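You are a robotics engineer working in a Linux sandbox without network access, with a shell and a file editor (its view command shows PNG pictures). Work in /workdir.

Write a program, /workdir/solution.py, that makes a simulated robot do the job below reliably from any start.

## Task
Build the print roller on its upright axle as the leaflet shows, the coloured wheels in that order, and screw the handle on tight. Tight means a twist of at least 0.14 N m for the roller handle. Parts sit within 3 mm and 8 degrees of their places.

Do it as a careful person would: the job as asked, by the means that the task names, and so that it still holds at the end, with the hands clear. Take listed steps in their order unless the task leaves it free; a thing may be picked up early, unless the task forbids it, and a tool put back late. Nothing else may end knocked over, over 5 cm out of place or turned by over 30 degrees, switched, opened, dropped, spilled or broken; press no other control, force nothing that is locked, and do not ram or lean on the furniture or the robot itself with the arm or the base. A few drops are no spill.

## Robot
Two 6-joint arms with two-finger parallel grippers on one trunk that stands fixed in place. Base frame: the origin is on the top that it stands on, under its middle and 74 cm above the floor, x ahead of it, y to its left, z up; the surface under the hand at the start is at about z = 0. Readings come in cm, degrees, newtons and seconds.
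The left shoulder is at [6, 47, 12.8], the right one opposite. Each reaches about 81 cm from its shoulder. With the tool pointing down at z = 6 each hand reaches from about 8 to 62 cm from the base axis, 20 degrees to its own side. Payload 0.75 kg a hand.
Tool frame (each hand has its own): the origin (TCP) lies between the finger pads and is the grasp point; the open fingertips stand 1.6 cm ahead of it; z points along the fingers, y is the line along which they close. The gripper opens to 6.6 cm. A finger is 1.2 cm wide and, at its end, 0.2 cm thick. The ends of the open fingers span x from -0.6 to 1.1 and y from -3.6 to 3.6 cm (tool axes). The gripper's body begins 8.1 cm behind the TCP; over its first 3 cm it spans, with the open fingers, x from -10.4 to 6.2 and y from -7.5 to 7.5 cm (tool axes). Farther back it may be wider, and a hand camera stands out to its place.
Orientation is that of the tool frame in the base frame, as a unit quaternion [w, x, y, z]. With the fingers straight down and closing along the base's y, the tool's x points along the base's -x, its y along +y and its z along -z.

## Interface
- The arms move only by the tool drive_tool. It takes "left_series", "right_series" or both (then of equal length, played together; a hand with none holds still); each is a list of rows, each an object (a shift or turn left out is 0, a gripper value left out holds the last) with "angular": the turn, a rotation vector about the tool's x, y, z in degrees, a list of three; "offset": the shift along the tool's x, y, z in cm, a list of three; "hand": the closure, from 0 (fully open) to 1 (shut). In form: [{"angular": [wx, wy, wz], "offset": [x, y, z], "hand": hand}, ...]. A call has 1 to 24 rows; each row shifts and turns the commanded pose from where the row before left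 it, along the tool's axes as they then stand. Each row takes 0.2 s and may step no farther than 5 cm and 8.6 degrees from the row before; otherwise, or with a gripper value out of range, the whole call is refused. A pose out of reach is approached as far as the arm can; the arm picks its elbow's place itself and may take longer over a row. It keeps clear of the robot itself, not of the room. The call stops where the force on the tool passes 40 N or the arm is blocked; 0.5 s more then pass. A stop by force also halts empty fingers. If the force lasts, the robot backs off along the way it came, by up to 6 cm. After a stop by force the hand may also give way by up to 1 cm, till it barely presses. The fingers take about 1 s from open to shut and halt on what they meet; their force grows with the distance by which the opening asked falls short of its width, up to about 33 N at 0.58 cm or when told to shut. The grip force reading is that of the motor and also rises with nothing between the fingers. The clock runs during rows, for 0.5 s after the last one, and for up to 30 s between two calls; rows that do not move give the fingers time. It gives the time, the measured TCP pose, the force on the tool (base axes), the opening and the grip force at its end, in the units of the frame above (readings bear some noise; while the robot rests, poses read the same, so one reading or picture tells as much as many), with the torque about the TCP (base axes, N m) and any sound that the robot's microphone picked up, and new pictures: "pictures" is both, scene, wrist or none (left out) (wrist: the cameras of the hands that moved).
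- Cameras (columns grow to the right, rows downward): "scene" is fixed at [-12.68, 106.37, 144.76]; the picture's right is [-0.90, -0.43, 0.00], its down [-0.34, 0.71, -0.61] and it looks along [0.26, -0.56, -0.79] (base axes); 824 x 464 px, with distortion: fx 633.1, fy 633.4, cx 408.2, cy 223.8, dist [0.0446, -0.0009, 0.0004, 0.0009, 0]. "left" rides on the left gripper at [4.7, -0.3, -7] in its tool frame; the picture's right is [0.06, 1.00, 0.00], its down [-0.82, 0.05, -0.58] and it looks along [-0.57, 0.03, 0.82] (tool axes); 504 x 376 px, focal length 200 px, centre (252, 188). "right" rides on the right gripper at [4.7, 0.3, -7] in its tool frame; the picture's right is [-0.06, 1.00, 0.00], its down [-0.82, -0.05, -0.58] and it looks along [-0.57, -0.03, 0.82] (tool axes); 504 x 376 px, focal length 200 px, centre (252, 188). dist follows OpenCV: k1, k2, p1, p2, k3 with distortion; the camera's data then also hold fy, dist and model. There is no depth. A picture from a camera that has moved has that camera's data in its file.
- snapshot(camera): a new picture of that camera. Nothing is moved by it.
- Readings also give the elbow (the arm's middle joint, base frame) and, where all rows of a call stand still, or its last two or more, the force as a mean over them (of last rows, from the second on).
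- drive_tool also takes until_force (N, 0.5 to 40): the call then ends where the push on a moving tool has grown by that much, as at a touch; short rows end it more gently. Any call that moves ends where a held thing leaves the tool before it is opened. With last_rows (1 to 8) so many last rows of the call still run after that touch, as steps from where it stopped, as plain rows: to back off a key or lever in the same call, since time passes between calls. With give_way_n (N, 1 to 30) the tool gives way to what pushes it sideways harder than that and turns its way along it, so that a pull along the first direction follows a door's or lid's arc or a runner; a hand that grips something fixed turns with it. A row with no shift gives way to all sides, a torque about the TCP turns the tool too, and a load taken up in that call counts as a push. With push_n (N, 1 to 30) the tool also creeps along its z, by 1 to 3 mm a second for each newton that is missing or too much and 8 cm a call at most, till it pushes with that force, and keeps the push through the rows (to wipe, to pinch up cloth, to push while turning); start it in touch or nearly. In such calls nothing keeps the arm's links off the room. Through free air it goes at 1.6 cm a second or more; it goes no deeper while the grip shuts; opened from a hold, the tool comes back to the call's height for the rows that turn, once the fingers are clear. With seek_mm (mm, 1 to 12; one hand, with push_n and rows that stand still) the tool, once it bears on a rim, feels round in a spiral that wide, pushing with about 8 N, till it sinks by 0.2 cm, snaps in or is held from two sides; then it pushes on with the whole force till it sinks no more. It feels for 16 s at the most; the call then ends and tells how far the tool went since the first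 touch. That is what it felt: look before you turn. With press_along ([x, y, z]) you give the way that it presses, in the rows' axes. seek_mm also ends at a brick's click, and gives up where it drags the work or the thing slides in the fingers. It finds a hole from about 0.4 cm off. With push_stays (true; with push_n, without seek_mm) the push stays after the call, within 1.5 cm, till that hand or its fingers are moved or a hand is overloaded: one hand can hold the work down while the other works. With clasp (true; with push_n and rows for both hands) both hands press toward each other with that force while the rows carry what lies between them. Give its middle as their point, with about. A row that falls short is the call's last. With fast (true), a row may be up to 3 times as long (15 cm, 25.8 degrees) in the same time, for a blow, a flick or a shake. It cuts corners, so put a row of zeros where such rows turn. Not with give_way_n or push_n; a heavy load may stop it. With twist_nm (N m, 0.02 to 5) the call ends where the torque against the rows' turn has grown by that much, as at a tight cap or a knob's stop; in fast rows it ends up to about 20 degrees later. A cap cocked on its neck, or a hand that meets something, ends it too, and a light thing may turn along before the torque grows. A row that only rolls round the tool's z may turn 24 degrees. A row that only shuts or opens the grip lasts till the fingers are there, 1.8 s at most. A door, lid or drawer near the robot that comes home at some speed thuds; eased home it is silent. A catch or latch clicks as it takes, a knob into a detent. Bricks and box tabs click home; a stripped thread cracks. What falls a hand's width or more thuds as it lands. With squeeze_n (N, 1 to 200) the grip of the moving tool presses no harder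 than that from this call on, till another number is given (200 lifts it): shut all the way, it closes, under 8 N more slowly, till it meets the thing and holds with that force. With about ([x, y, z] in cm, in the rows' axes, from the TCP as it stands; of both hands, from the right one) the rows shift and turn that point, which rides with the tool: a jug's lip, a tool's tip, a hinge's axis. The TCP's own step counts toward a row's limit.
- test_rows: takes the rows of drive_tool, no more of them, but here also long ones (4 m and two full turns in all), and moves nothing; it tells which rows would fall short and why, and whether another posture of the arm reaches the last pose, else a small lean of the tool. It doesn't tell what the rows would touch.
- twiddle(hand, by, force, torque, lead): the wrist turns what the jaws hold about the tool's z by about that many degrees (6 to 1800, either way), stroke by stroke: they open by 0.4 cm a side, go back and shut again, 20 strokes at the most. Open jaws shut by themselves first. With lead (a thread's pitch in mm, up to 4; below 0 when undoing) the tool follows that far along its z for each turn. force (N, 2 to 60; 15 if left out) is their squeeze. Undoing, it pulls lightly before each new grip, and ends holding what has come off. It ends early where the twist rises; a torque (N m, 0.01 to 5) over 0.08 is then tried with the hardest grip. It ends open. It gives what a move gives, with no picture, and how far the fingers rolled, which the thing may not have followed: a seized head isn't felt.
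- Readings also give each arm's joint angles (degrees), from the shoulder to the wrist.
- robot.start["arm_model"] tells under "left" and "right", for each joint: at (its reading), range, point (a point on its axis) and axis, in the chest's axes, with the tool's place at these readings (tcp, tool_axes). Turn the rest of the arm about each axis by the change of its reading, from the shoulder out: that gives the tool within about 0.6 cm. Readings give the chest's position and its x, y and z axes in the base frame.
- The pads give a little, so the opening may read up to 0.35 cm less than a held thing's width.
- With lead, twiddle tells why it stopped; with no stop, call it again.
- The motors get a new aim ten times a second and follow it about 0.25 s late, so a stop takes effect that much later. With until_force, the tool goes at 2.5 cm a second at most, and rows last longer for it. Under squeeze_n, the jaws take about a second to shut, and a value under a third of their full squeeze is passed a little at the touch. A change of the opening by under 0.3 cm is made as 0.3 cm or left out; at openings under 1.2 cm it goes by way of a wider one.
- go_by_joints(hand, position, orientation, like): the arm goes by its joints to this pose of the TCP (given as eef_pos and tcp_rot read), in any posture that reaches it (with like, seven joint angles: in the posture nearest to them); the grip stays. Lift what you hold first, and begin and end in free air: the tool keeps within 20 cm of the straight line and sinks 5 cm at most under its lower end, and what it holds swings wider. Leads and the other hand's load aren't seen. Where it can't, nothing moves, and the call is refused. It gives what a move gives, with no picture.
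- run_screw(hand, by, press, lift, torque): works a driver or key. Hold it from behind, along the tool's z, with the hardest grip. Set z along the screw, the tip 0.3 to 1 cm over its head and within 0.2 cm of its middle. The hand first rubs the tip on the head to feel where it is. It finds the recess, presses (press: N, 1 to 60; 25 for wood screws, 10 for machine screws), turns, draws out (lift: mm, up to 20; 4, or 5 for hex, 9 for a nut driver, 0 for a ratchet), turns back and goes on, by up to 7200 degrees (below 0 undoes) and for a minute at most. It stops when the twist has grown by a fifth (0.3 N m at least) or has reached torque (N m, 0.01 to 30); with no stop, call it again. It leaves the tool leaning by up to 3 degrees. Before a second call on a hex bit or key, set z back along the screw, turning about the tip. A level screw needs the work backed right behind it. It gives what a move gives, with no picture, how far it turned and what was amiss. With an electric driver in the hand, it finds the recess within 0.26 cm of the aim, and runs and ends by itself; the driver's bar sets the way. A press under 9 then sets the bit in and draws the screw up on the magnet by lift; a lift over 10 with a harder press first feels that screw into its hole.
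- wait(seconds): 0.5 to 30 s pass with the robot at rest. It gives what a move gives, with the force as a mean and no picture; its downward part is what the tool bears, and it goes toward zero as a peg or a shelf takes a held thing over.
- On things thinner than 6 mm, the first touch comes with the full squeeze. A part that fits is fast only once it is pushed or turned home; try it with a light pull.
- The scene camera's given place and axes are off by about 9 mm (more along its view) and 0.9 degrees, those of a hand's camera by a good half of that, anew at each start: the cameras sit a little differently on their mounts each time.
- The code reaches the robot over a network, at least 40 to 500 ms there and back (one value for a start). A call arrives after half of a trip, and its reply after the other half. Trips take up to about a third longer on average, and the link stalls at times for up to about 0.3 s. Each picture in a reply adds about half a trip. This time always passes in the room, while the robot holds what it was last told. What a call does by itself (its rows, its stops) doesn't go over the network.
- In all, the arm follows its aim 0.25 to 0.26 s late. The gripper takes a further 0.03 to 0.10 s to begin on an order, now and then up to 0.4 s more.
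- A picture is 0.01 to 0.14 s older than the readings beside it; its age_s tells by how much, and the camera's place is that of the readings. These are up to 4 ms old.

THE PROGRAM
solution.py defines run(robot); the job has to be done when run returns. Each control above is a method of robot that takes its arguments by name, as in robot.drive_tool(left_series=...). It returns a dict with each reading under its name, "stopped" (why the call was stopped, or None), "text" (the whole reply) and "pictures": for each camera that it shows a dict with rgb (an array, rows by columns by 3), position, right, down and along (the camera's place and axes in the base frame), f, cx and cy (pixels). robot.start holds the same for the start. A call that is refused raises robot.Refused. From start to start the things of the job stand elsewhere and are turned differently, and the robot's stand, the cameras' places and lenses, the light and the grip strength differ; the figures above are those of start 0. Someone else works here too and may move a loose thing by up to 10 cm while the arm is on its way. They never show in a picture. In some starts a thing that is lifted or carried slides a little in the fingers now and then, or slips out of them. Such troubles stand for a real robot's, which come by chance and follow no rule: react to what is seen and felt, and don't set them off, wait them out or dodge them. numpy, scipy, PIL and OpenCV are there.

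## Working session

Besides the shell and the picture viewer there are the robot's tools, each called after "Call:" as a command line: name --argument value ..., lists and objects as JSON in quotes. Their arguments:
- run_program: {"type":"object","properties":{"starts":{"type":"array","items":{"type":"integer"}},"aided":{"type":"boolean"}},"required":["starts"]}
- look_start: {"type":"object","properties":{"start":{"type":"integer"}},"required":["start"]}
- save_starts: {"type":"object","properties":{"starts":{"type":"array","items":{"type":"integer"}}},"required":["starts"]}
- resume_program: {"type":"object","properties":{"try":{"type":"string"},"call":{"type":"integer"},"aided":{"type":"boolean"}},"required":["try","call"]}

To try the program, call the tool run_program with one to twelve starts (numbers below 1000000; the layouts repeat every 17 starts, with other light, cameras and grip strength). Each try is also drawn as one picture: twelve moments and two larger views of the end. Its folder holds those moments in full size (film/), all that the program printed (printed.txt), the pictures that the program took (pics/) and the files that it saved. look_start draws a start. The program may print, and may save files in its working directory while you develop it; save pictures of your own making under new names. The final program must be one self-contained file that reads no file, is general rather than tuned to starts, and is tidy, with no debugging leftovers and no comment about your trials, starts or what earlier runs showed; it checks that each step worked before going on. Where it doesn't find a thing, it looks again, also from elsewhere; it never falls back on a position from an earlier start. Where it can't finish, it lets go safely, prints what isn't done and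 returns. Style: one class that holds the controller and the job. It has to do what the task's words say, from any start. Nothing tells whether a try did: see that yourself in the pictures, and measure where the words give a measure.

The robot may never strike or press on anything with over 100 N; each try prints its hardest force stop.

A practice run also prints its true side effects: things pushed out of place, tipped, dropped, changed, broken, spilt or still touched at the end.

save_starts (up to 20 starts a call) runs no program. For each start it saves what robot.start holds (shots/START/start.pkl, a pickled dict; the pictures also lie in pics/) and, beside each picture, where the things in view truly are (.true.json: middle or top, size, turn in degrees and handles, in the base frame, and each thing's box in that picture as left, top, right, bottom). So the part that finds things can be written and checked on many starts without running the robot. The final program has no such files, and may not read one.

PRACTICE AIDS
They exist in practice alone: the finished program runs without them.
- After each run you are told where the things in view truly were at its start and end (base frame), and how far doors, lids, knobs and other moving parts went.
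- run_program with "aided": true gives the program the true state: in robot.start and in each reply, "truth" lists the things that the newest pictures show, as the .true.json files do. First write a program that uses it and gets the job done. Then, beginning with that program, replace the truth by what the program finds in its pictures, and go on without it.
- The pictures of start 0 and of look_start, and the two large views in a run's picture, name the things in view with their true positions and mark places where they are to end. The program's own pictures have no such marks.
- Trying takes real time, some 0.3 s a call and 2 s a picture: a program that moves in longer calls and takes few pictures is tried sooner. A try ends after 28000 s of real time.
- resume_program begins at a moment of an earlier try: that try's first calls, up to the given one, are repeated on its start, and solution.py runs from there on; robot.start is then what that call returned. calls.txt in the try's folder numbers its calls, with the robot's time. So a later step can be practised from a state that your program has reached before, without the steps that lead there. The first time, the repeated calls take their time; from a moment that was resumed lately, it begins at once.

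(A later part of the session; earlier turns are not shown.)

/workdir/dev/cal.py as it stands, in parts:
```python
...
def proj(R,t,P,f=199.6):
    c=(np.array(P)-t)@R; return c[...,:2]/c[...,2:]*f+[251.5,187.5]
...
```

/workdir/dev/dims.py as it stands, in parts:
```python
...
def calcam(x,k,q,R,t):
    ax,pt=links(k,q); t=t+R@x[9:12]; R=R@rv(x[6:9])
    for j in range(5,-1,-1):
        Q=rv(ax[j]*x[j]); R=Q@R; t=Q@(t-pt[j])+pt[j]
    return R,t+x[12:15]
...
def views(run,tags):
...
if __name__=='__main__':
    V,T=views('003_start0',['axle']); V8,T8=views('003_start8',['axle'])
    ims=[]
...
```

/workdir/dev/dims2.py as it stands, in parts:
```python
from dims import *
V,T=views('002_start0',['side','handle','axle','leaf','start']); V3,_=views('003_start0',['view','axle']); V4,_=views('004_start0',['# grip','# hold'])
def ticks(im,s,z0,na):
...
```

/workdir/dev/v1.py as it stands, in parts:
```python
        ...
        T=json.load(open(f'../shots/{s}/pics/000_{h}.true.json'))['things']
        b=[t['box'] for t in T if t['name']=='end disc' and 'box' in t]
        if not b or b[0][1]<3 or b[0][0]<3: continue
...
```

```bash
cd /workdir; cat > src/a_head.py <<'E'
"""Builds the print roller on its upright axle and screws the handle on.

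Lengths are in cm and angles in degrees; a pose is a 4 x 4 matrix. The arms and the hand cameras are not quite
where they read, so the program calibrates them on what it sees and works in that calibrated frame.
"""
from itertools import permutations, product
from types import SimpleNamespace as Record

import cv2
import numpy as np
from scipy.optimize import least_squares
from scipy.spatial.transform import Rotation

# The robot.
HANDS = ("left", "right")
SIDE = {"left": 1, "right": -1}
SHOULDER = {hand: np.array([6.0, 47.0 * SIDE[hand], 12.8]) for hand in HANDS}
UPPER_ARM, FOREARM, WRIST_TO_TOOL = (6.0, 0.0, 30.0), 30.0, 19.97
JOINT_LOW = np.array([-150, -100, 27, -120, 14, -168])
JOINT_HIGH = np.array([150, 67, 165, 120, 116, 168])
JOINT_LAG = np.array([0.15, 1.1, 0.35, 0.25, 0.3, 0.2])  # how far friction lets each joint trail its aim
ERROR_SIZES = np.array([0.4, 0.4, 0.4, 1.5, 2.5, 2.5,  # joint offsets
                        0.5, 0.5, 0.5, 0.5, 0.5, 0.7,  # turn and shift of the camera on its mount
                        0.8, 0.8, 0.4])  # shift of the shoulder
OPENING = 6.6
TIP_Z, TIP_FAR, TIP_NEAR = 1.6, -0.28, 0.78  # a fingertip's edge in the tool frame, seen from the camera
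FAR_EDGE, NEAR_EDGE = (-0.30, 0.08, -1.0), (0.17, 0.56, -1.0)  # the edges that run back from its corners
BODY_Z = -8.1

# The kit. A disc's frame lies in the middle of its top face, the handle's in the middle of its bored end.
WHEELS = ("yellow wheel", "green wheel", "red wheel", "purple wheel")
SIZES = {**{wheel: (2.54, 1.6) for wheel in WHEELS},  # radius and height
         "spacer": (1.9, 0.9), "end disc": (2.2, 0.9), "handle": (1.5, 5.5)}
STOCK = {**{kind: 1 for kind in SIZES}, "spacer": 3}
HOLE, HANDLE_FLATS = 1.5, 2.6
SHAFT, SHAFT_TOP, CHAMFER_TOP, CHAMFER_WIDTH = 1.4, 16.7, 17.1, 0.84
STUD_RADIUS, STUD_TOP = 0.4, 18.4
FLANGE_RADIUS, FLANGE_TOP = 2.2, 7.2
SOCKET_RADIUS, SOCKET_TOP = 2.85, 4.1
LEAFLET_WIDTH, LEAFLET_HEIGHT, LEAFLET_LEAN = 42.0, 30.4, 30.0
WHEEL_PANELS = ((-5.1, 23.5), (15.2, 23.5), (-5.1, 14.6), (15.2, 14.6))  # the new part in steps 2, 4, 6 and 8

# Colours against the wood of the table: ranges of log red/green, log blue/green and log green.
COLOURS = {
    "yellow wheel": ((-0.28, 0.08), (-3.0, -0.18), (-0.3, 3.0)),
    "green wheel": ((-3.0, -0.4), (-0.6, 0.0), (-1.0, 3.0)),
    "red wheel": ((0.4, 3.0), (-0.05, 0.45), (-1.5, 3.0)),
    "purple wheel": ((0.0, 0.45), (0.55, 3.0), (-1.5, 3.0)),
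    "spacer": ((-0.32, -0.09), (0.18, 0.48), (-0.3, 3.0)),
    "end disc": ((-0.05, 0.22), (0.055, 0.36), (-1.4, 0.1)),
    "handle": ((-3.0, -0.3), (0.5, 3.0), (-1.6, 3.0)),
}


class Trouble(Exception):
    """A step that did not work."""


def shift(x=0.0, y=0.0, z=0.0):
    """The pose that shifts by so much; arrays give a stack of poses."""
    offset = np.stack(np.broadcast_arrays(x, y, z), axis=-1)
    pose = np.broadcast_to(np.eye(4), offset.shape[:-1] + (4, 4)).copy()
    pose[..., :3, 3] = offset
    return pose


def turn(axis, angle):
    """The pose that turns about the axis "x", "y" or "z"; an array gives a stack of poses."""
    angle = np.radians(angle)
    i, j = {"x": (1, 2), "y": (2, 0), "z": (0, 1)}[axis]
    pose = np.broadcast_to(np.eye(4), angle.shape + (4, 4)).copy()
    pose[..., i, i] = pose[..., j, j] = np.cos(angle)
    pose[..., j, i] = np.sin(angle)
    pose[..., i, j] = -np.sin(angle)
    return pose


def downward(position, yaw, pitch=0.0):
    """A tool pose with the fingers down; a negative pitch swings them away from the camera's side."""
    return shift(*position) @ turn("z", yaw) @ turn("y", 180.0 + pitch)


def step_pose(step):
    """The pose of a rotation vector and a shift, given as six numbers."""
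    pose = shift(*step[..., 3:].T)
    pose[..., :3, :3] = Rotation.from_rotvec(step[..., :3], degrees=True).as_matrix()
    return pose


def step_between(start, end):
    """The rotation vector and the shift from one pose to another, in the axes of the first."""
    pose = np.linalg.inv(start) @ end
    return np.concatenate([Rotation.from_matrix(pose[..., :3, :3]).as_rotvec(degrees=True), pose[..., :3, 3]], -1)


def place(pose, points):
    """Points of a pose's frame in the frame around it."""
    origin = pose[..., None, :3, 3] if pose.ndim > 2 else pose[:3, 3]
    return np.asarray(points, float) @ np.swapaxes(pose[..., :3, :3], -1, -2) + origin


def heading(vector):
    return np.degrees(np.arctan2(vector[1], vector[0]))


def wrap(angle, period=360.0):
    return (angle + period / 2) % period - period / 2


def arm_frames(hand, joints):
    """The poses of the forearm and of the tool at these joint angles."""
    waist, shoulder, elbow, roll, wrist, twist = np.moveaxis(joints, -1, 0)
    forearm = shift(*SHOULDER[hand]) @ turn("z", waist) @ turn("y", shoulder) @ shift(*UPPER_ARM) @ turn("y", elbow)
    tool = forearm @ shift(z=FOREARM) @ turn("z", roll) @ turn("y", wrist) @ turn("z", twist) @ shift(z=WRIST_TO_TOOL)
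    return forearm, tool


def arm_joints(hand, tool):
    """The joint angles that give this tool pose; out of reach, the arm comes out stretched."""
    x, y, z = np.moveaxis(tool[..., :3, 3] - WRIST_TO_TOOL * tool[..., :3, 2] - SHOULDER[hand], -1, 0)
    upper, crook = np.linalg.norm(UPPER_ARM), np.arctan2(UPPER_ARM[0], UPPER_ARM[2])
    bend = np.arccos(np.clip((x * x + y * y + z * z - upper ** 2 - FOREARM ** 2) / (2 * upper * FOREARM), -1, 1))
    lean = np.arctan2(np.hypot(x, y), z) - np.arctan2(FOREARM * np.sin(bend), upper + FOREARM * np.cos(bend))
    waist, shoulder, elbow = np.degrees([np.arctan2(y, x), lean - crook, bend + crook])
    rest = turn("y", -shoulder - elbow) @ turn("z", -waist) @ tool
    wrist = np.degrees([np.arctan2(rest[..., 1, 2], rest[..., 0, 2]), np.arccos(np.clip(rest[..., 2, 2], -1, 1)),
                        np.arctan2(rest[..., 2, 1], -rest[..., 2, 0])])
    return np.stack([waist, shoulder, elbow, *wrist], axis=-1)


def line(start, end, count=6):
    """Samples of a straight edge, as rows of point and tangent."""
    start, end = np.array(start, float), np.array(end, float)
    points = np.linspace(start, end, count + 2)[1:-1]
    return np.c_[points, np.tile((end - start) / np.linalg.norm(end - start), (count, 1))]


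def arc(radius, z, count, middle=0.0, span=360.0):
    """Samples of an arc round the z axis, as rows of point and tangent."""
    angle = np.radians(middle + span * (np.arange(count) - (count - 1) / 2) / count)
    cos, sin, zero = np.cos(angle), np.sin(angle), np.zeros(count)
    return np.c_[radius * cos, radius * sin, zero + z, -sin, cos, zero]


def polygon(flats, z, sides):
    """The corners of a regular polygon that has flats across the y axis."""
    return arc(flats / 2 / np.cos(np.pi / sides), z, sides, middle=90.0)[:, :3]


def solid_edges(rings, eye, count=6):
    """Samples of the edges that an eye sees of the convex solid that these polygons span, the lowest first."""
    rings = np.array(rings)
    levels, sides = rings.shape[:2]
    faces = [[(0, i) for i in reversed(range(sides))], [(levels - 1, i) for i in range(sides)]]
    faces += [[(k, i), (k, (i + 1) % sides), (k + 1, (i + 1) % sides), (k + 1, i)]
              for k in range(levels - 1) for i in range(sides)]
    edges = set()
    for face in faces:
        a, b, c = (rings[corner] for corner in face[:3])
        if np.cross(b - a, c - b) @ (eye - a) > 0:
            edges.update(tuple(sorted(edge)) for edge in zip(face, face[1:] + face[:1]))
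    return np.vstack([line(rings[a], rings[b], count) for a, b in sorted(edges)])
E
cat > src/c_vision.py <<'E'

    # ---- Pictures ----

    def take_view(self, hand, picture):
        """A hand camera's picture with its colour masks, its slopes and the area that the fingers leave free."""
        rgb = cv2.GaussianBlur(picture["rgb"].astype(np.float32), (0, 0), 0.7)
        red, green, blue = np.moveaxis(np.log(rgb + 8), -1, 0)
        tones = np.dstack([red - green, blue - green, green])
        wood = cv2.inRange(tones, (0.08, -0.7, 4.0), (0.5, -0.15, 6.0)) > 0
        if wood.mean() > 0.03:
            self.arms[hand].wood = np.median(tones[wood], axis=0)
        tones -= self.arms[hand].wood
        opponent = cv2.transform(rgb, np.array([[0.33, 0.33, 0.33], [0.9, -0.9, 0], [0, -0.9, 0.9]]))
        view = Record(hand=hand, joints=self.arms[hand].joints, rgb=rgb, tones=tones, focal=picture["f"],
                      centre=np.array([picture["cx"], picture["cy"]]) - 0.5,
                      masks={kind: cv2.inRange(tones, *zip(*ranges)) for kind, ranges in COLOURS.items()},
                      slopes=[cv2.Sobel(opponent, -1, dx, 1 - dx, scale=1 / 8) for dx in (1, 0)],
                      free=np.zeros(green.shape, np.uint8))
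        view.free[3:-3, 3:-3] = 255
        for side in (1, -1):
            corners, backs = self.finger_corners(side, self.arms[hand].opening)
            corners, backs = (self.pixels(view, place(np.linalg.inv(self.mount(hand)), p)) for p in (corners, backs))
            ends = corners + 900 * (backs - corners) / np.linalg.norm(backs - corners, axis=1, keepdims=True)
            wedge = np.int32([*corners, *ends[::-1]])
            cv2.fillPoly(view.free, [wedge], 0)
            cv2.polylines(view.free, [wedge], True, 0, 7)
        return view

    @staticmethod
    def finger_corners(side, opening):
        """The two corners of a fingertip and a point on the edge behind each, in the tool frame."""
        corners = np.array([[x, opening / 2 + 0.03, TIP_Z] for x in (TIP_FAR, TIP_NEAR)])
        return corners * (1, side, 1), (corners + 2 * np.array([FAR_EDGE, NEAR_EDGE])) * (1, side, 1)

    @staticmethod
    def pixels(view, points):
        """Where points of the camera's frame lie in its picture."""
        return view.centre + view.focal * points[..., :2] / np.maximum(points[..., 2:], 1e-3)

    @staticmethod
    def sample(image, pixels):
        grid = np.clip(pixels, -9, 9999).astype(np.float32).reshape(-1, pixels.shape[-2], 2)
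        return cv2.remap(image, grid, None, cv2.INTER_LINEAR).reshape(pixels.shape[:-1] + image.shape[2:])

    def camera(self, view):
        return self.tool(view.hand, view.joints) @ self.mount(view.hand)

    def project(self, view, points):
        return self.pixels(view, place(np.linalg.inv(self.camera(view)), points))

    def point_at(self, view, pixel, height):
        """The point at this height that a pixel shows; a ray that never comes down gives a far one."""
        camera = self.camera(view)
        ray = camera[:3, :3] @ np.r_[(pixel - view.centre) / view.focal, 1]
        return camera[:3, 3] + ray * (height - camera[2, 3]) / min(ray[2], -1e-3)

    # ---- Fitting shapes to pictures ----

    @staticmethod
    def shape(kind, eye):
        """What an eye sees of a thing: its edges, and spots inside and outside its colour."""
        toward, none = heading(eye), np.empty((0, 6))
        if kind == "socket":
            edges = [arc(FLANGE_RADIUS, FLANGE_TOP, 12, toward, 220), arc(SOCKET_RADIUS, SOCKET_TOP, 8, toward, 180)]
            inside = [arc(1.6, FLANGE_TOP, 6, toward, 220), arc(2.4, SOCKET_TOP, 6, toward, 160),
                      arc(SOCKET_RADIUS, 2.0, 6, toward, 120)]
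            outside = [arc(4.2, z, 2, toward, 360) for z in (1, 3, 5, 7)] + [arc(4.6, 0, 4, toward, 120)]
            return Record(edges=np.vstack(edges), inside=np.vstack(inside), outside=np.vstack(outside),
                          colour="end disc")
        if kind == "shaft":
            shaft = solid_edges([polygon(SHAFT, z, 4) for z in (SHAFT_TOP - 4, SHAFT_TOP)], eye, 10)
            shaft = shaft[shaft[:, 2] > SHAFT_TOP - 4]
            flanks = [line((x, y, CHAMFER_TOP), (x, y, STUD_TOP)) for x, y, *_ in arc(STUD_RADIUS, 0, 2, toward)]
            crown = arc(STUD_RADIUS - 0.06, STUD_TOP - 0.04, 6, toward + 180, 150)
            far = (shaft[:, 2] == SHAFT_TOP) & (shaft[:, :2] @ eye[:2] < 0)
            return Record(edges=np.vstack([shaft[~far], *flanks, crown]), inside=none, outside=none, colour=None)
        radius, height = SIZES[kind]
        if kind == "handle":
            edges = solid_edges([polygon(HANDLE_FLATS, z, 6) for z in (0.05, height - 0.05)], eye, 5)
            inside = np.vstack([arc(0.9, z, 6) for z in (0.9, height / 2, height - 0.6)])
            across = np.cross(eye, (0, 0, 1))
            outside = [(*(side * 2.1 * across[:2] / np.linalg.norm(across)), z) for side in (1, -1) for z in range(6)]
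            return Record(edges=edges, inside=inside, outside=np.array(outside), colour=kind)
        corners = polygon(HOLE, 0, 4)
        edges = [arc(radius, 0, 32), arc(radius, -height, 8, toward, 120)]
        edges += [line(corners[i - 1], corners[i], 7) for i in range(4)]
        outside = [arc(radius + 0.5, 0, 8, toward + 180, 200), arc(radius + 0.5, -height, 6, toward, 160)]
        return Record(edges=np.vstack(edges), inside=arc(radius / 2 + 0.5, 0, 16), outside=np.vstack(outside),
                      colour=kind)

    def match(self, view, shape, poses):
        """How well a shape at these poses in the camera's frame lies on edges and colour, and how much is in view."""
        pixels = self.pixels(view, place(poses, shape.edges[:, :3]))
        along = self.pixels(view, place(poses, shape.edges[:, :3] + 0.01 * shape.edges[:, 3:])) - pixels
        along /= np.linalg.norm(along, axis=-1, keepdims=True) + 1e-9
        rightward, downwards = (self.sample(slope, pixels) for slope in view.slopes)
        strength = np.linalg.norm(rightward * along[..., 1:] - downwards * along[..., :1], axis=-1)
        free = self.sample(view.free, pixels) / 255
        edges = 0.3 + np.mean(free * (strength / (strength + 8) - 0.3), axis=-1)
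        colour = 0.0
        for spots, sign in ((shape.inside, 1), (shape.outside, -1)):
            if len(spots):
                pixels = self.pixels(view, place(poses, spots[:, :3]))
                shown = self.sample(view.free, pixels) / 255
                share = self.sample(view.masks[shape.colour], pixels) / 255
                colour += sign * (shown * share).sum(axis=-1) / (shown.sum(axis=-1) + 1)
        return edges, colour, free.mean(axis=-1)

    def search(self, score, pose, spread, crowd=240):
        """The best pose near this one, by evolving a crowd of steps with the given spread."""
        spread = np.array(spread, float)
        steps = self.random.normal(size=(crowd, 6)) * (spread > 0)
        steps[0] = 0
        for _ in range(3 + 3 * np.count_nonzero(spread)):
            scores = score(pose @ step_pose(steps * spread)) - 0.003 * np.sum(steps ** 2, axis=1)
            best = steps[np.argsort(-scores)[:24]]
            a, b, c = best[self.random.integers(24, size=(3, 176))]
            steps = np.r_[best, a + self.random.uniform(0.1, 0.8, (176, 1)) * (b - c)]
        return pose @ step_pose(best[0] * spread)

    def fit(self, views, kind, pose, spread):
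        """Fits a thing to these views, from a rough pose and the spread of its turn and shift."""
        from_cameras = [np.linalg.inv(self.camera(view)) for view in views]
        shapes = [self.shape(kind, np.linalg.inv(back @ pose)[:3, 3]) for back in from_cameras]

        def matches(poses):
            return np.mean([self.match(view, shape, back @ poses)[:] for view, shape, back
                            in zip(views, shapes, from_cameras)], axis=0)

        def score(poses):
            edges, colour, _ = matches(poses)
            return edges + 0.4 * colour

        pose = self.search(score, pose, spread)
        edges, colour, shown = matches(pose)
        return Record(pose=pose, edges=edges, colour=colour, shown=shown)
E
```

```text
(no output)
```

```bash
cd /workdir; python3 - <<'E'
s=open('src/c_vision.py').read()
s=s.replace("colour = 0.0\n","colour = np.zeros_like(edges)\n").replace("back @ poses)[:] for","back @ poses) for")
s=s.replace('''            edges = solid_edges([polygon(HANDLE_FLATS, z, 6) for z in (0.05, height - 0.05)], eye, 5)
            inside = np.vstack([arc(0.9, z, 6) for z in (0.9, height / 2, height - 0.6)])
            across = np.cross(eye, (0, 0, 1))
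            outside = [(*(side * 2.1 * across[:2] / np.linalg.norm(across)), z) for side in (1, -1) for z in range(6)]
            return Record(edges=edges, inside=inside, outside=np.array(outside), colour=kind)
''','''            edges = solid_edges([polygon(HANDLE_FLATS, z, 6) for z in (0.07 - height / 2, height / 2 - 0.07)], eye, 5)
            inside = [arc(0.9, z, 6) for z in (-2, 0, 2)]
            outside = [arc(radius + 0.6, z, 2, toward) for z in range(-2, 3)]
            return Record(edges=edges, inside=np.vstack(inside), outside=np.vstack(outside), colour=kind)
''')
s+='''
    # ---- Calibration ----

    def note(self, view, thing, pose, point=(0, 0, 0)):
        """Notes where a view shows a point of a thing that stands still; a thing of None is the tool itself."""
        self.sightings.append(Record(hand=HANDS.index(view.hand), joints=view.joints, thing=thing, point=point,
                                     pixel=self.project(view, place(pose, point)), view=view))

    def calibrate(self, tolerance=0.5):
        """Adjusts the arms' errors and the things' places until they explain all sightings."""
        seen = self.sightings
        things = list({id(s.thing): s.thing for s in seen if s.thing}.values())
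        index = np.array([[id(t) for t in things].index(id(s.thing)) if s.thing else -1 for s in seen])
        points = np.array([place(s.thing.pose, s.point) if s.thing else s.point for s in seen])
        hands, joints, pixels = (np.array([getattr(s, name) for s in seen]) for name in ("hand", "joints", "pixel"))

        def residuals(unknowns):
            moves = np.r_[unknowns[30:].reshape(-1, 2), [[0, 0]]]
            moved = np.c_[points[:, :2] + moves[index], points[:, 2], np.ones(len(seen))]
            misses = np.zeros((len(seen), 2))
            for number, hand in enumerate(HANDS):
                self.arms[hand].errors = unknowns[15 * number:15 * number + 15] * ERROR_SIZES
                own = hands == number
                if own.any():
                    tools = np.where(index[own, None, None] < 0, np.eye(4), self.tool(hand, joints[own]))
                    local = np.linalg.solve(tools @ self.mount(hand), moved[own, :, None])[:, :3, 0]
                    misses[own] = self.pixels(seen[own.argmax()].view, local) - pixels[own]
            return np.r_[misses.ravel() / tolerance, 0.6 * unknowns[:30]]

        start = np.r_[np.ravel([self.arms[hand].errors / ERROR_SIZES for hand in HANDS]), np.zeros(2 * len(things))]
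        unknowns = least_squares(residuals, start, loss="soft_l1", ftol=1e-5, max_nfev=60).x
        misses = np.hypot(*residuals(unknowns)[:-30].reshape(-1, 2).T)
        for thing, move in zip(things, unknowns[30:].reshape(-1, 2)):
            thing.pose = shift(*move) @ thing.pose
        self.sightings = [s for s, miss in zip(seen, misses) if miss < 5 or not s.thing]
        return misses * tolerance

    def note_fingertips(self, views):
        """Finds the open fingertips in the median of one hand's views, in which the room is blurred away."""
        view = Record(**vars(views[0]))
        grey = np.median([each.tones[..., 2] for each in views], axis=0)
        view.slopes = [40 * cv2.Sobel(np.exp(grey), -1, dx, 1 - dx, scale=1 / 8)[..., None].repeat(3, 2)
                       for dx in (1, 0)]
        view.free = np.full_like(view.free, 255)
        view.masks = {"finger": np.uint8(grey < -0.5) * 255}
        back = np.linalg.inv(self.mount(view.hand))
        for side in (1, -1):
            corners, backs = self.finger_corners(side, OPENING)
            middle = corners.mean(axis=0)
            corners, backs = corners - middle, backs - middle
            edges = np.vstack([line(*corners, 12), line(corners[0], backs[0], 12), line(corners[1], backs[1], 12)])
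            inside = line(np.zeros(3), backs.mean(axis=0))
            shape = Record(edges=edges, inside=inside, outside=-inside, colour="finger")
            pose = self.search(lambda poses: np.dot((1, 0.4, 0), self.match(view, shape, back @ poses)),
                               shift(*middle), (0, 0, 3, 0.4, 0.4, 0.1), 600)
            for corner in corners:
                self.note(view, None, self.tool(view.hand, view.joints) @ pose @ shift(*-middle), corner + middle)

    # ---- Finding things ----

    @staticmethod
    def resting(kind, point, yaw=0.0):
        """The pose of a part that lies on the table, and the spread of a rough one."""
        if kind == "handle":
            return shift(*point[:2], HANDLE_FLATS / 2) @ turn("z", yaw) @ turn("x", 90), (0, 50, 0, 0.4, 0, 0.4)
        return shift(*point[:2], SIZES[kind][1]) @ turn("z", yaw), (0, 0, 30, 0.4, 0.4, 0)

    def patches(self, view, kind):
        """The middles of the patches that have the colour and the size of such a part, whole and on the table."""
        radius, height = (2.0, HANDLE_FLATS) if kind == "handle" else SIZES[kind]
        body = np.r_[arc(radius, 0, 16), arc(radius, height, 16)][:, :3]
        mask = cv2.medianBlur(view.masks[kind], 3) & view.free
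        clear = cv2.erode(view.free, np.ones((3, 3)))
        middles = []
        for contour in cv2.findContours(mask, cv2.RETR_EXTERNAL, cv2.CHAIN_APPROX_NONE)[0]:
            hull = cv2.moments(cv2.convexHull(contour))
            if hull["m00"] < 40 or np.mean(clear[contour[:, 0, 1], contour[:, 0, 0]] == 0) > 0.12:
                continue
            middle = self.point_at(view, np.array([hull["m10"], hull["m01"]]) / hull["m00"], height / 2)
            outline = cv2.convexHull(np.float32(self.project(view, body + (*middle[:2], 0))))
            if -12 < middle[0] < 75 and abs(middle[1]) < 75 and 0.5 < hull["m00"] / cv2.contourArea(outline) < 1.6:
                middles.append(middle)
        return middles

    def clusters(self, views, kind, reach):
        """The patches of all views as groups of (view, middle) that lie together, the largest first."""
        patches = [(view, middle) for view in views for middle in self.patches(view, kind)]
        groups = []
        while patches:
            middles = np.array([middle for _, middle in patches])
            near = np.linalg.norm(middles[:, None] - middles, axis=2) < reach
            members = near[near.sum(axis=1).argmax()]
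            groups.append([patch for patch, member in zip(patches, members) if member])
            patches = [patch for patch, member in zip(patches, members) if not member]
        return groups

    def find(self, views, kind):
        """The parts of a kind that these views show on the table, the surest first."""
        parts = []
        for group in self.clusters(views, kind, 2.0)[:STOCK[kind] + 4]:
            middle = np.median([middle for _, middle in group], axis=0)
            nearest = sorted((view for view, _ in group), key=lambda v: np.linalg.norm(self.camera(v)[:3, 3] - middle))
            fit = self.fit(nearest[:2], kind, *self.resting(kind, middle))
            fit = self.fit(nearest[:2], kind, fit.pose, np.multiply(self.resting(kind, middle)[1], 0.3))
            if self.convincing(fit):
                parts.append(Record(kind=kind, pose=fit.pose, views=nearest, fit=fit))
        return parts

    @staticmethod
    def convincing(fit):
        return fit.edges > 0.42 and fit.colour > 0.5 and fit.shown > 0.5

    def sight(self, view, part, looseness=0.25):
        """Fits a resting part to one view and notes the sighting; gives the fit."""
        fit = self.fit([view], part.kind, part.pose, np.multiply(self.resting(part.kind, (0, 0))[1], looseness))
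        if self.convincing(fit) and fit.shown > 0.8:
            self.note(view, part, fit.pose)
        return fit

    def calibrate_roughly(self, views):
        """A first calibration on the colour patches of the parts that cannot be mixed up."""
        for kind in (*WHEELS, "handle"):
            for group in self.clusters(views, kind, 8.0)[:1]:
                mark = Record(pose=shift(*np.median([middle for _, middle in group], axis=0)))
                for view, middle in group:
                    self.note(view, mark, shift(*middle))
        if len(self.sightings) < 20:
            raise Trouble("too few parts are in view")
        self.calibrate(1.5)
        self.sightings = [sighting for sighting in self.sightings if not sighting.thing]
'''
open('src/c_vision.py','w').write(s)
s=open('src/a_head.py').read()
s=s.replace("the handle's in the middle of its bored end.","the handle's at its centre with the bore toward -z.")
open('src/a_head.py','w').write(s)
E
cat > src/b_robot.py <<'E'


class RollerBuilder:
    """The controller of both arms, and the job."""

    def __init__(self, robot):
        self.robot = robot
        self.random = np.random.default_rng(1)
        self.arms = {hand: Record(errors=np.zeros(15), lag=np.array([-JOINT_LAG, JOINT_LAG]), course=np.ones(6, int),
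                                  wood=np.array([0.2, -0.33, 4.9], np.float32), load=None) for hand in HANDS}
        self.read(robot.start)
        for hand, arm in self.arms.items():
            picture = robot.start["pictures"][hand]
            camera = np.r_[np.array([picture[key] for key in ("right", "down", "along", "position")]).T, [[0, 0, 0, 1]]]
            arm.aim = arm_frames(hand, arm.joints)[1]
            arm.mount = step_pose(step_between(arm.aim, camera))
        self.sightings, self.parts, self.stack = [], [], []
        self.axle = self.leaflet = None

    # ---- The arms ----

    def read(self, reply):
        for hand, arm in self.arms.items():
            pose = shift(*reply[f"{hand}_eef_pos"])
            pose[:3, :3] = Rotation.from_quat(np.roll(reply[f"{hand}_tcp_rot"], -1)).as_matrix()
            arm.joints = arm_joints(hand, pose)
            arm.opening = reply[f"{hand}_gripper_width"]
        return reply

    def tool(self, hand, joints=None):
        """The calibrated pose of the tool, now or at these joint readings."""
        arm = self.arms[hand]
        return shift(*arm.errors[12:]) @ arm_frames(hand, (arm.joints if joints is None else joints) + arm.errors[:6])[1]

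    def joints_for(self, hand, tool):
        """The joint readings at which the tool has this calibrated pose."""
        errors = self.arms[hand].errors
        return arm_joints(hand, shift(*-errors[12:]) @ tool) - errors[:6]

    def mount(self, hand):
        """The calibrated pose of the camera in the tool frame."""
        arm = self.arms[hand]
        return shift(*arm.errors[9:12]) @ arm.mount @ step_pose(np.r_[arm.errors[6:9], 0, 0, 0])
E
cat > dev/off.py <<'E'
"""offline helpers"""
import pickle,time,sys,glob
exec(''.join(open(f).read() for f in sorted(glob.glob('/workdir/src/[a-y]_*.py'))))
np.set_printoptions(precision=2,suppress=True,linewidth=190)
NAMES={'dot print wheel':'yellow wheel','leaf print wheel':'green wheel','bar print wheel':'red wheel','diamond print wheel':'purple wheel','roller handle':'handle'}
def load(run,tags=None):
    L=pickle.load(open(f'/workdir/runs/{run}/log.pkl','rb')); b=RollerBuilder(Record(start=L[0])); V=[]
    return b,L
def view(b,o,h):
    b.read(o); return b.take_view(h,o['pictures'][h])
def draw(b,v,items,scale=2,crop=None):
    im=cv2.resize(np.clip(v.rgb,0,255).astype(np.uint8),None,fx=scale,fy=scale,interpolation=cv2.INTER_CUBIC)
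    pts=[]
    for c in cv2.findContours(v.free,cv2.RETR_LIST,cv2.CHAIN_APPROX_SIMPLE)[0]: cv2.polylines(im,[np.int32((c+.5)*scale)],True,(90,90,255),1)
    for kind,pose in items:
        sh=b.shape(kind,(np.linalg.inv(pose)@b.camera(v))[:3,3])
        for P,col in ((sh.edges,(255,0,255)),(sh.inside,(0,255,0)),(sh.outside,(0,255,255))):
            if len(P):
                uv=(b.project(v,place(pose,P[:,:3]))+.5)*scale-.5
                if P is sh.edges: pts.append(uv)
                for p in np.clip(uv,-99,9999): cv2.circle(im,tuple(np.int32(p*16).tolist()),14,col,-1,cv2.LINE_AA,4)
    if crop:
        c=np.vstack(pts); c=(c.min(0)+c.max(0))/2; im=cv2.getRectSubPix(im,(crop,crop),(float(round(c[0]))+.5,float(round(c[1]))+.5))
    return im[::-1,::-1]
def sheet(ims,cols,out='/tmp/a.png'):
    h,w=ims[0].shape[:2]; ims=list(ims)+[ims[0]*0]*(-len(ims)%cols)
    cv2.imwrite(out,np.vstack([np.hstack(ims[i:i+cols]) for i in range(0,len(ims),cols)])[...,::-1])
E
cat > /tmp/t.py <<'E'
exec(open('/workdir/dev/off.py').read())
for run in ('003_start0','003_start8'):
    b,L=load(run); T=L[0]['truth']; t0=time.time()
    V=[view(b,o,h) for o in L if o['tag']=='view' for h in o.get('pictures',{})][::3]
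    print(len(V),time.time()-t0)
    for h in HANDS: b.note_fingertips([v for v in V if v.hand==h])
    print(time.time()-t0); b.calibrate_roughly(V); print(time.time()-t0)
    for h in HANDS: print(b.arms[h].errors)
    for kind in STOCK:
        F=b.find(V,kind)
        for p in F: print(kind,p.pose[:3,3],len(p.views),'%.2f %.2f %.2f'%(p.fit.edges,p.fit.colour,p.fit.shown))
        b.parts+=F[:STOCK[kind]]
    print(time.time()-t0)
    for p in b.parts:
        for v in p.views: b.sight(v,p)
    print(time.time()-t0)
    m=b.calibrate(); print(len(m),np.percentile(m,[50,90,100]),m[:8],time.time()-t0)
    for h in HANDS: print(b.arms[h].errors)
    for p in b.parts:
        t=min((t for t in T if NAMES.get(t['name'],t['name'])==p.kind),key=lambda t:np.linalg.norm(t['centre']-p.pose[:3,3]))
        print(p.kind,p.pose[:2,3]-t['centre'][:2],wrap(heading(p.pose[:3,0])-t['yaw'],90).round(1))
    if run=='003_start0': sheet([draw(b,v,[(p.kind,p.pose) for p in b.parts]) for v in V[1::4]],2)
    print(pickle.load(open(f'/workdir/dev/tc_{run}.pkl','rb'))[1])
E
cd dev; PYTHONPATH=/workdir/dev python3 /tmp/t.py
```

```text
Traceback (most recent call last):
  File "/tmp/t.py", line 1, in <module>
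    exec(open('/workdir/dev/off.py').read())
    ~~~~^^^^^^^^^^^^^^^^^^^^^^^^^^^^^^^^^^^^
  File "<string>", line 3, in <module>
  File "<string>", line 9, in <module>
ModuleNotFoundError: No module named 'cv2'
```

View /tmp/a.png

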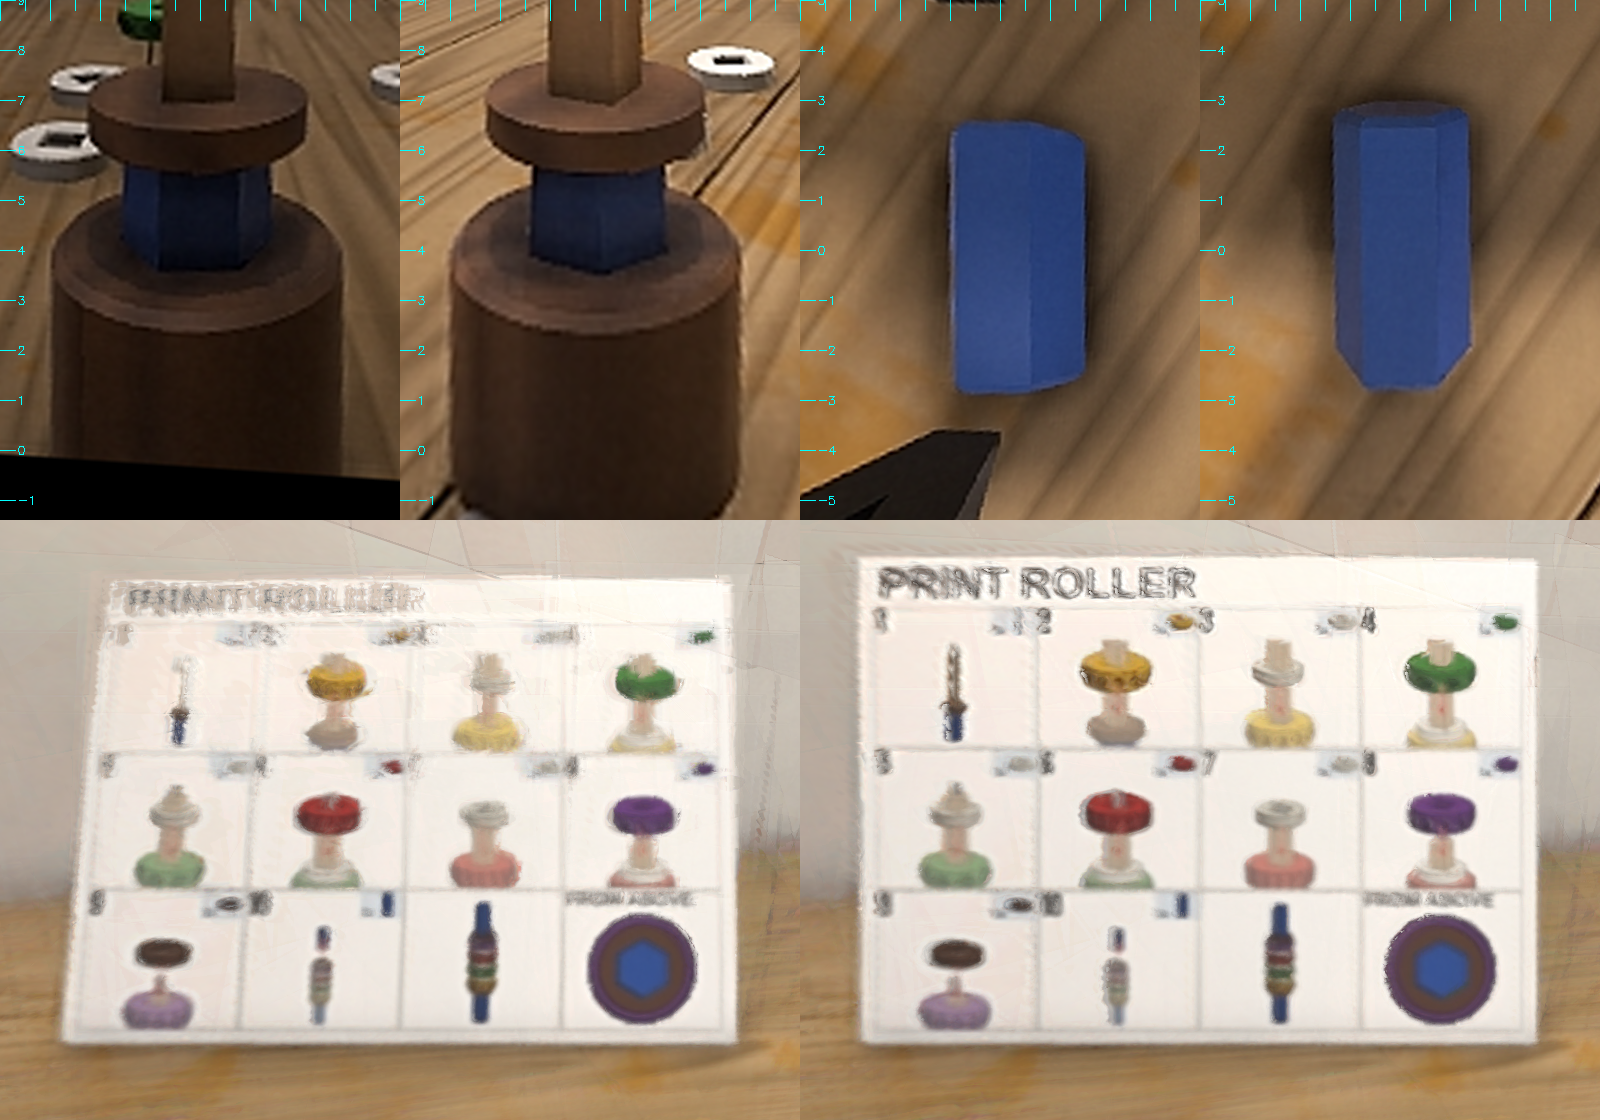

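```bash
cd /workdir/dev; sed -i '1i import sys; sys.path.append("/workdir/dev")' /tmp/t.py; python3 /tmp/t.py
```

```text
15 1.2601430416107178
1.3958518505096436
1.7989146709442139
[-0.08  0.17  0.11 -0.86  3.35 -0.97  0.16  0.26  0.28 -0.22 -0.65  1.04  0.4   0.35 -0.12]
[ 0.25  0.29 -0.06 -0.28  0.54  1.69 -0.33  0.01  0.26 -0.43  0.07  0.15 -0.4  -0.35 -0.13]
yellow wheel [43.89  6.26  1.6 ] 12 0.80 0.94 1.00
green wheel [28.9 38.   1.6] 7 0.74 0.94 1.00
red wheel [22.83 -2.54  1.6 ] 9 0.82 0.94 1.00
purple wheel [42.99 16.25  1.6 ] 9 0.75 0.94 1.00
spacer [25.49 17.57  0.9 ] 9 0.83 0.94 1.00
spacer [25.84 25.57  0.9 ] 7 0.84 0.94 1.00
spacer [40.8  25.46  0.9 ] 6 0.82 0.94 0.99
end disc [ 16.81 -16.8    0.9 ] 6 0.63 0.94 1.00
handle [36.08 -9.27  1.3 ] 7 0.74 0.95 1.00
5.163743257522583
8.821272850036621
80 [0.18 0.4  2.14] [1.71 0.6  2.14 0.77 0.22 0.19 0.26 0.26] 9.234668970108032
[ 0.02 -0.03  0.1  -0.98  3.54 -0.99  0.38  0.23  0.36 -0.24 -0.64  1.05  0.54  0.13 -0.09]
[ 0.19 -0.01  0.08 -0.57  0.61  1.59 -0.35  0.07  0.33 -0.41  0.05  0.13 -0.54 -0.13 -0.16]
yellow wheel [-0.86 -0.15] -0.6
green wheel [-0.68 -0.09] -1.9
red wheel [-0.8  -0.14] -1.3
purple wheel [-0.77 -0.16] 1.7
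spacer [-0.75 -0.1 ] 2.3
spacer [-0.76 -0.09] 0.4
spacer [-0.78 -0.11] -7.0
end disc [-0.87 -0.1 ] -3.1
handle [-0.83 -0.13] 0.9
{'left': array([-0.379,  0.233, -0.068,  1.128,  3.704,  0.6  ,  0.211,  0.271,  0.181, -0.687, -0.548,  0.885,  1.312,  0.159,  0.062]), 'right': array([ 0.196, -0.022,  0.151, -0.633,  0.67 ,  1.476, -0.603,  0.11 ,  0.299,  0.103,  0.159,  0.416,  0.246,  0.117,  0.143])}
15 1.015127420425415
1.2146172523498535
1.659860610961914
[ 0.164  0.283 -0.009 -0.67  -0.497  2.759 -0.633 -0.214 -0.147 -0.569 -0.267  0.886  0.046  0.004 -0.069]
[-0.143  0.146 -0.077  0.588 -0.759  1.671 -0.002  0.734  0.355 -0.734 -0.586  0.372 -0.046 -0.004 -0.246]
yellow wheel [ 43.399 -11.755   1.6  ] 10 0.79 0.94 1.00
green wheel [15.758  9.289  1.6  ] 7 0.77 0.94 1.00
red wheel [33.039 -6.817  1.6  ] 6 0.79 0.94 1.00
purple wheel [37.776  4.693  1.6  ] 10 0.79 0.94 1.00
spacer [28.553 21.288  0.9  ] 9 0.86 0.94 1.00
spacer [20.309 22.252  0.9  ] 7 0.84 0.94 1.00
spacer [29.794 35.654  0.9  ] 7 0.82 0.94 1.00
spacer [17.808 -5.246  0.9  ] 1 0.52 0.58 1.00
spacer [ 20.766 -17.567   0.9  ] 1 0.50 0.51 1.00
spacer [17.146 38.69   0.9  ] 1 0.59 0.52 1.00
end disc [  8.272 -10.556   0.9  ] 5 0.65 0.94 1.00
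end disc [66.269 25.367  0.9  ] 2 0.47 0.57 1.00
handle [22.128 -9.892  1.3  ] 10 0.71 0.95 1.00
handle [54.345 13.282  1.3  ] 2 0.60 0.63 1.00
4.749831676483154
7.569182395935059
78 [0.194 0.489 1.537] [1.256 0.722 1.537 0.632 0.481 0.449 0.686 0.411] 8.015931367874146
[ 0.14   0.069  0.158 -0.636 -0.742  2.901 -0.42  -0.208 -0.158 -0.578 -0.266  0.876  0.038  0.105  0.093]
[-0.124  0.035  0.001  0.716 -0.878  1.6    0.154  0.45   0.236 -0.743 -0.536  0.329 -0.038 -0.105 -0.088]
yellow wheel [0.08  0.028] 0.4
green wheel [0.049 0.004] 2.7
red wheel [0.144 0.007] 0.5
purple wheel [0.113 0.074] -0.1
spacer [0.144 0.103] 2.2
spacer [0.024 0.042] -0.9
spacer [0.039 0.055] 0.1
end disc [ 0.13  -0.027] -2.7
handle [0.136 0.044] -0.3
{'left': array([-0.162, -0.094,  0.288,  0.555, -0.797, -2.651, -0.658, -0.345,  0.144, -0.326, -0.141,  1.077, -0.157,  0.054,  0.07 ]), 'right': array([-0.271,  0.245, -0.045,  0.76 , -0.807,  1.444, -0.05 ,  0.196,  0.342, -0.377,  0.294,  0.774, -0.322, -0.054,  0.216])}
```

View /tmp/a.png

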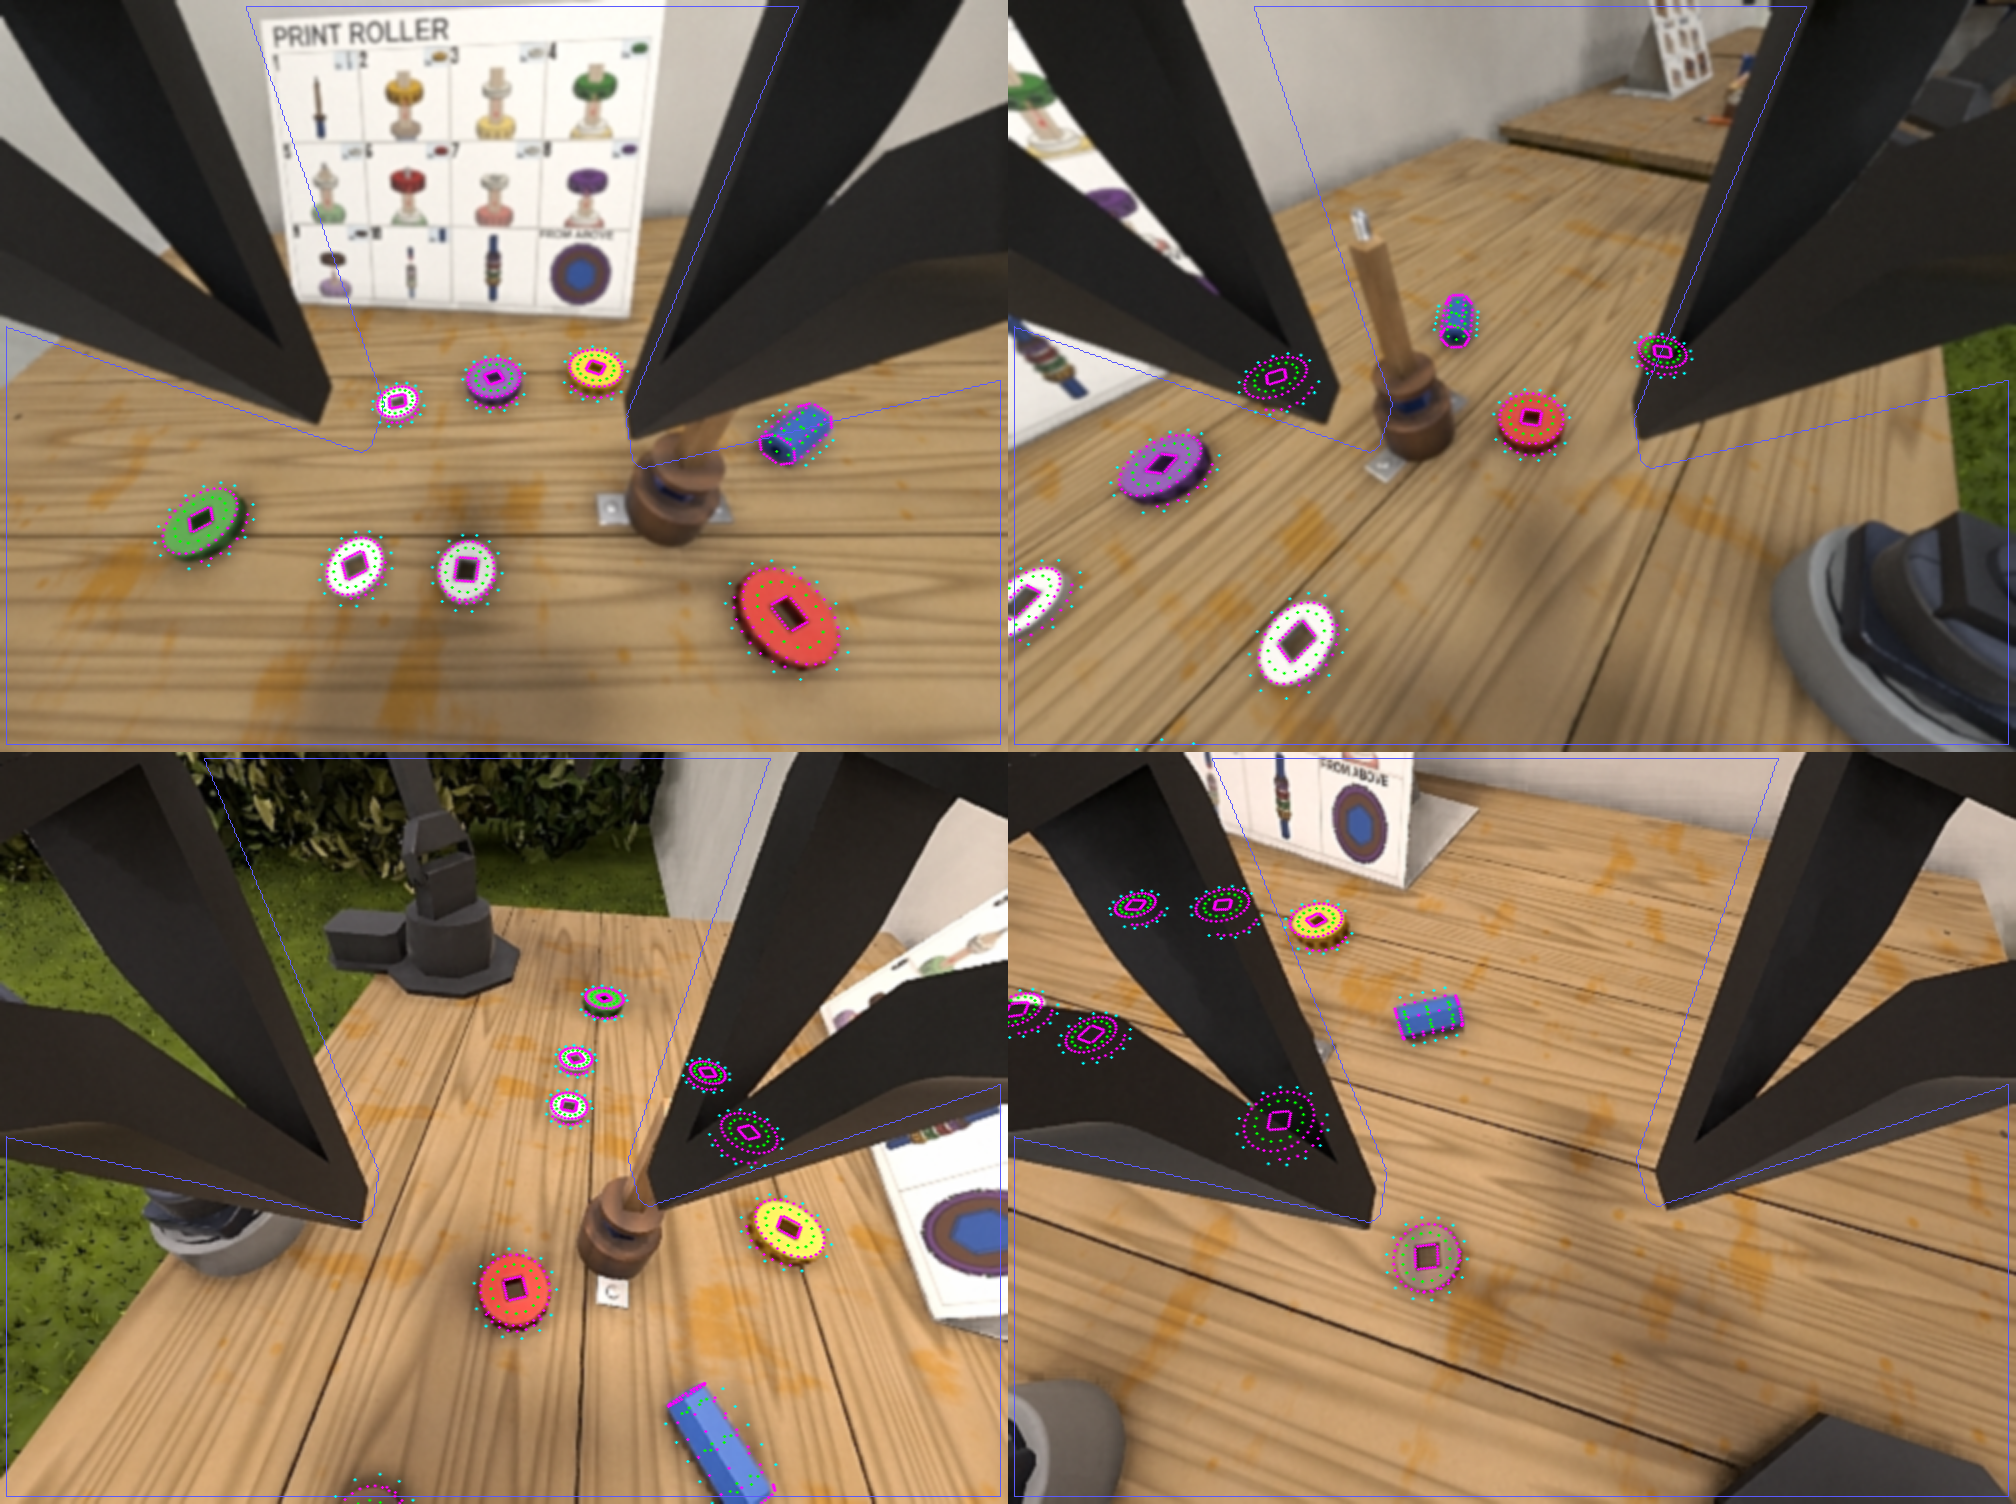

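```bash
cd /workdir/dev; cat > /tmp/t2.py <<'E'
import sys; sys.path.append("/workdir/dev")
from dims import *
for run in ('002_start0','003_start0','003_start8'):
    am,K,D=pickle.load(open(f'cal_{run}.pkl','rb'))
    sig=np.r_[[2]*6,[.6]*3,[.8]*3,[.8]*3,4]
    for h in D:
        if not D[h]: continue
        r=least_squares(lambda z:np.concatenate([(proj(*calcam(z*sig,K[h],d['q'],d['R'],d['t']),d['P'],199.6+z[15]*4)-d['U']).ravel() for d in D[h]]+[z*.3]),np.zeros(16),loss='soft_l1')
        print(run,h,len(D[h]),(r.x*sig).round(2),r.fun.std().round(2),(np.sqrt(np.diag(np.linalg.inv(r.jac.T@r.jac)))*sig*.3)[9:].round(2))
E
python3 /tmp/t2.py
cat > /tmp/t.py <<'E'
exec(open('/workdir/dev/off.py').read())
ims=[]
for run in ('003_start0','003_start8'):
    b,L=load(run); T=L[0]['truth']; t0=time.time()
    V=[view(b,o,h) for o in L if o['tag']=='view' for h in o.get('pictures',{})][::3]
    for h in HANDS:
        W=[v for v in V if v.hand==h]; b.sightings=[]; b.note_fingertips(W)
        g=np.median([np.exp(v.tones[...,2]) for v in W],axis=0)
        for k in (0,2):
            c=np.round(b.sightings[k].pixel); s=7; n=64
            im=cv2.getRectSubPix(np.uint8(np.clip(g*200,0,255)),(n+1,n+1),tuple(c)); im=cv2.cvtColor(cv2.resize(im,None,fx=s,fy=s,interpolation=cv2.INTER_CUBIC),cv2.COLOR_GRAY2RGB)
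            for q in b.sightings[k:k+2]: cv2.circle(im,tuple(np.int32((q.pixel-c+n/2+.5)*s).tolist()),2,(255,0,0),-1)
            ims.append(im[::-1,::-1])
sheet(ims,4)
E
python3 /tmp/t.py
```

```text
Traceback (most recent call last):
  File "/tmp/t2.py", line 4, in <module>
    am,K,D=pickle.load(open(f'cal_{run}.pkl','rb'))
                       ~~~~^^^^^^^^^^^^^^^^^^^^^^^
FileNotFoundError: [Errno 2] No such file or directory: 'cal_002_start0.pkl'
```

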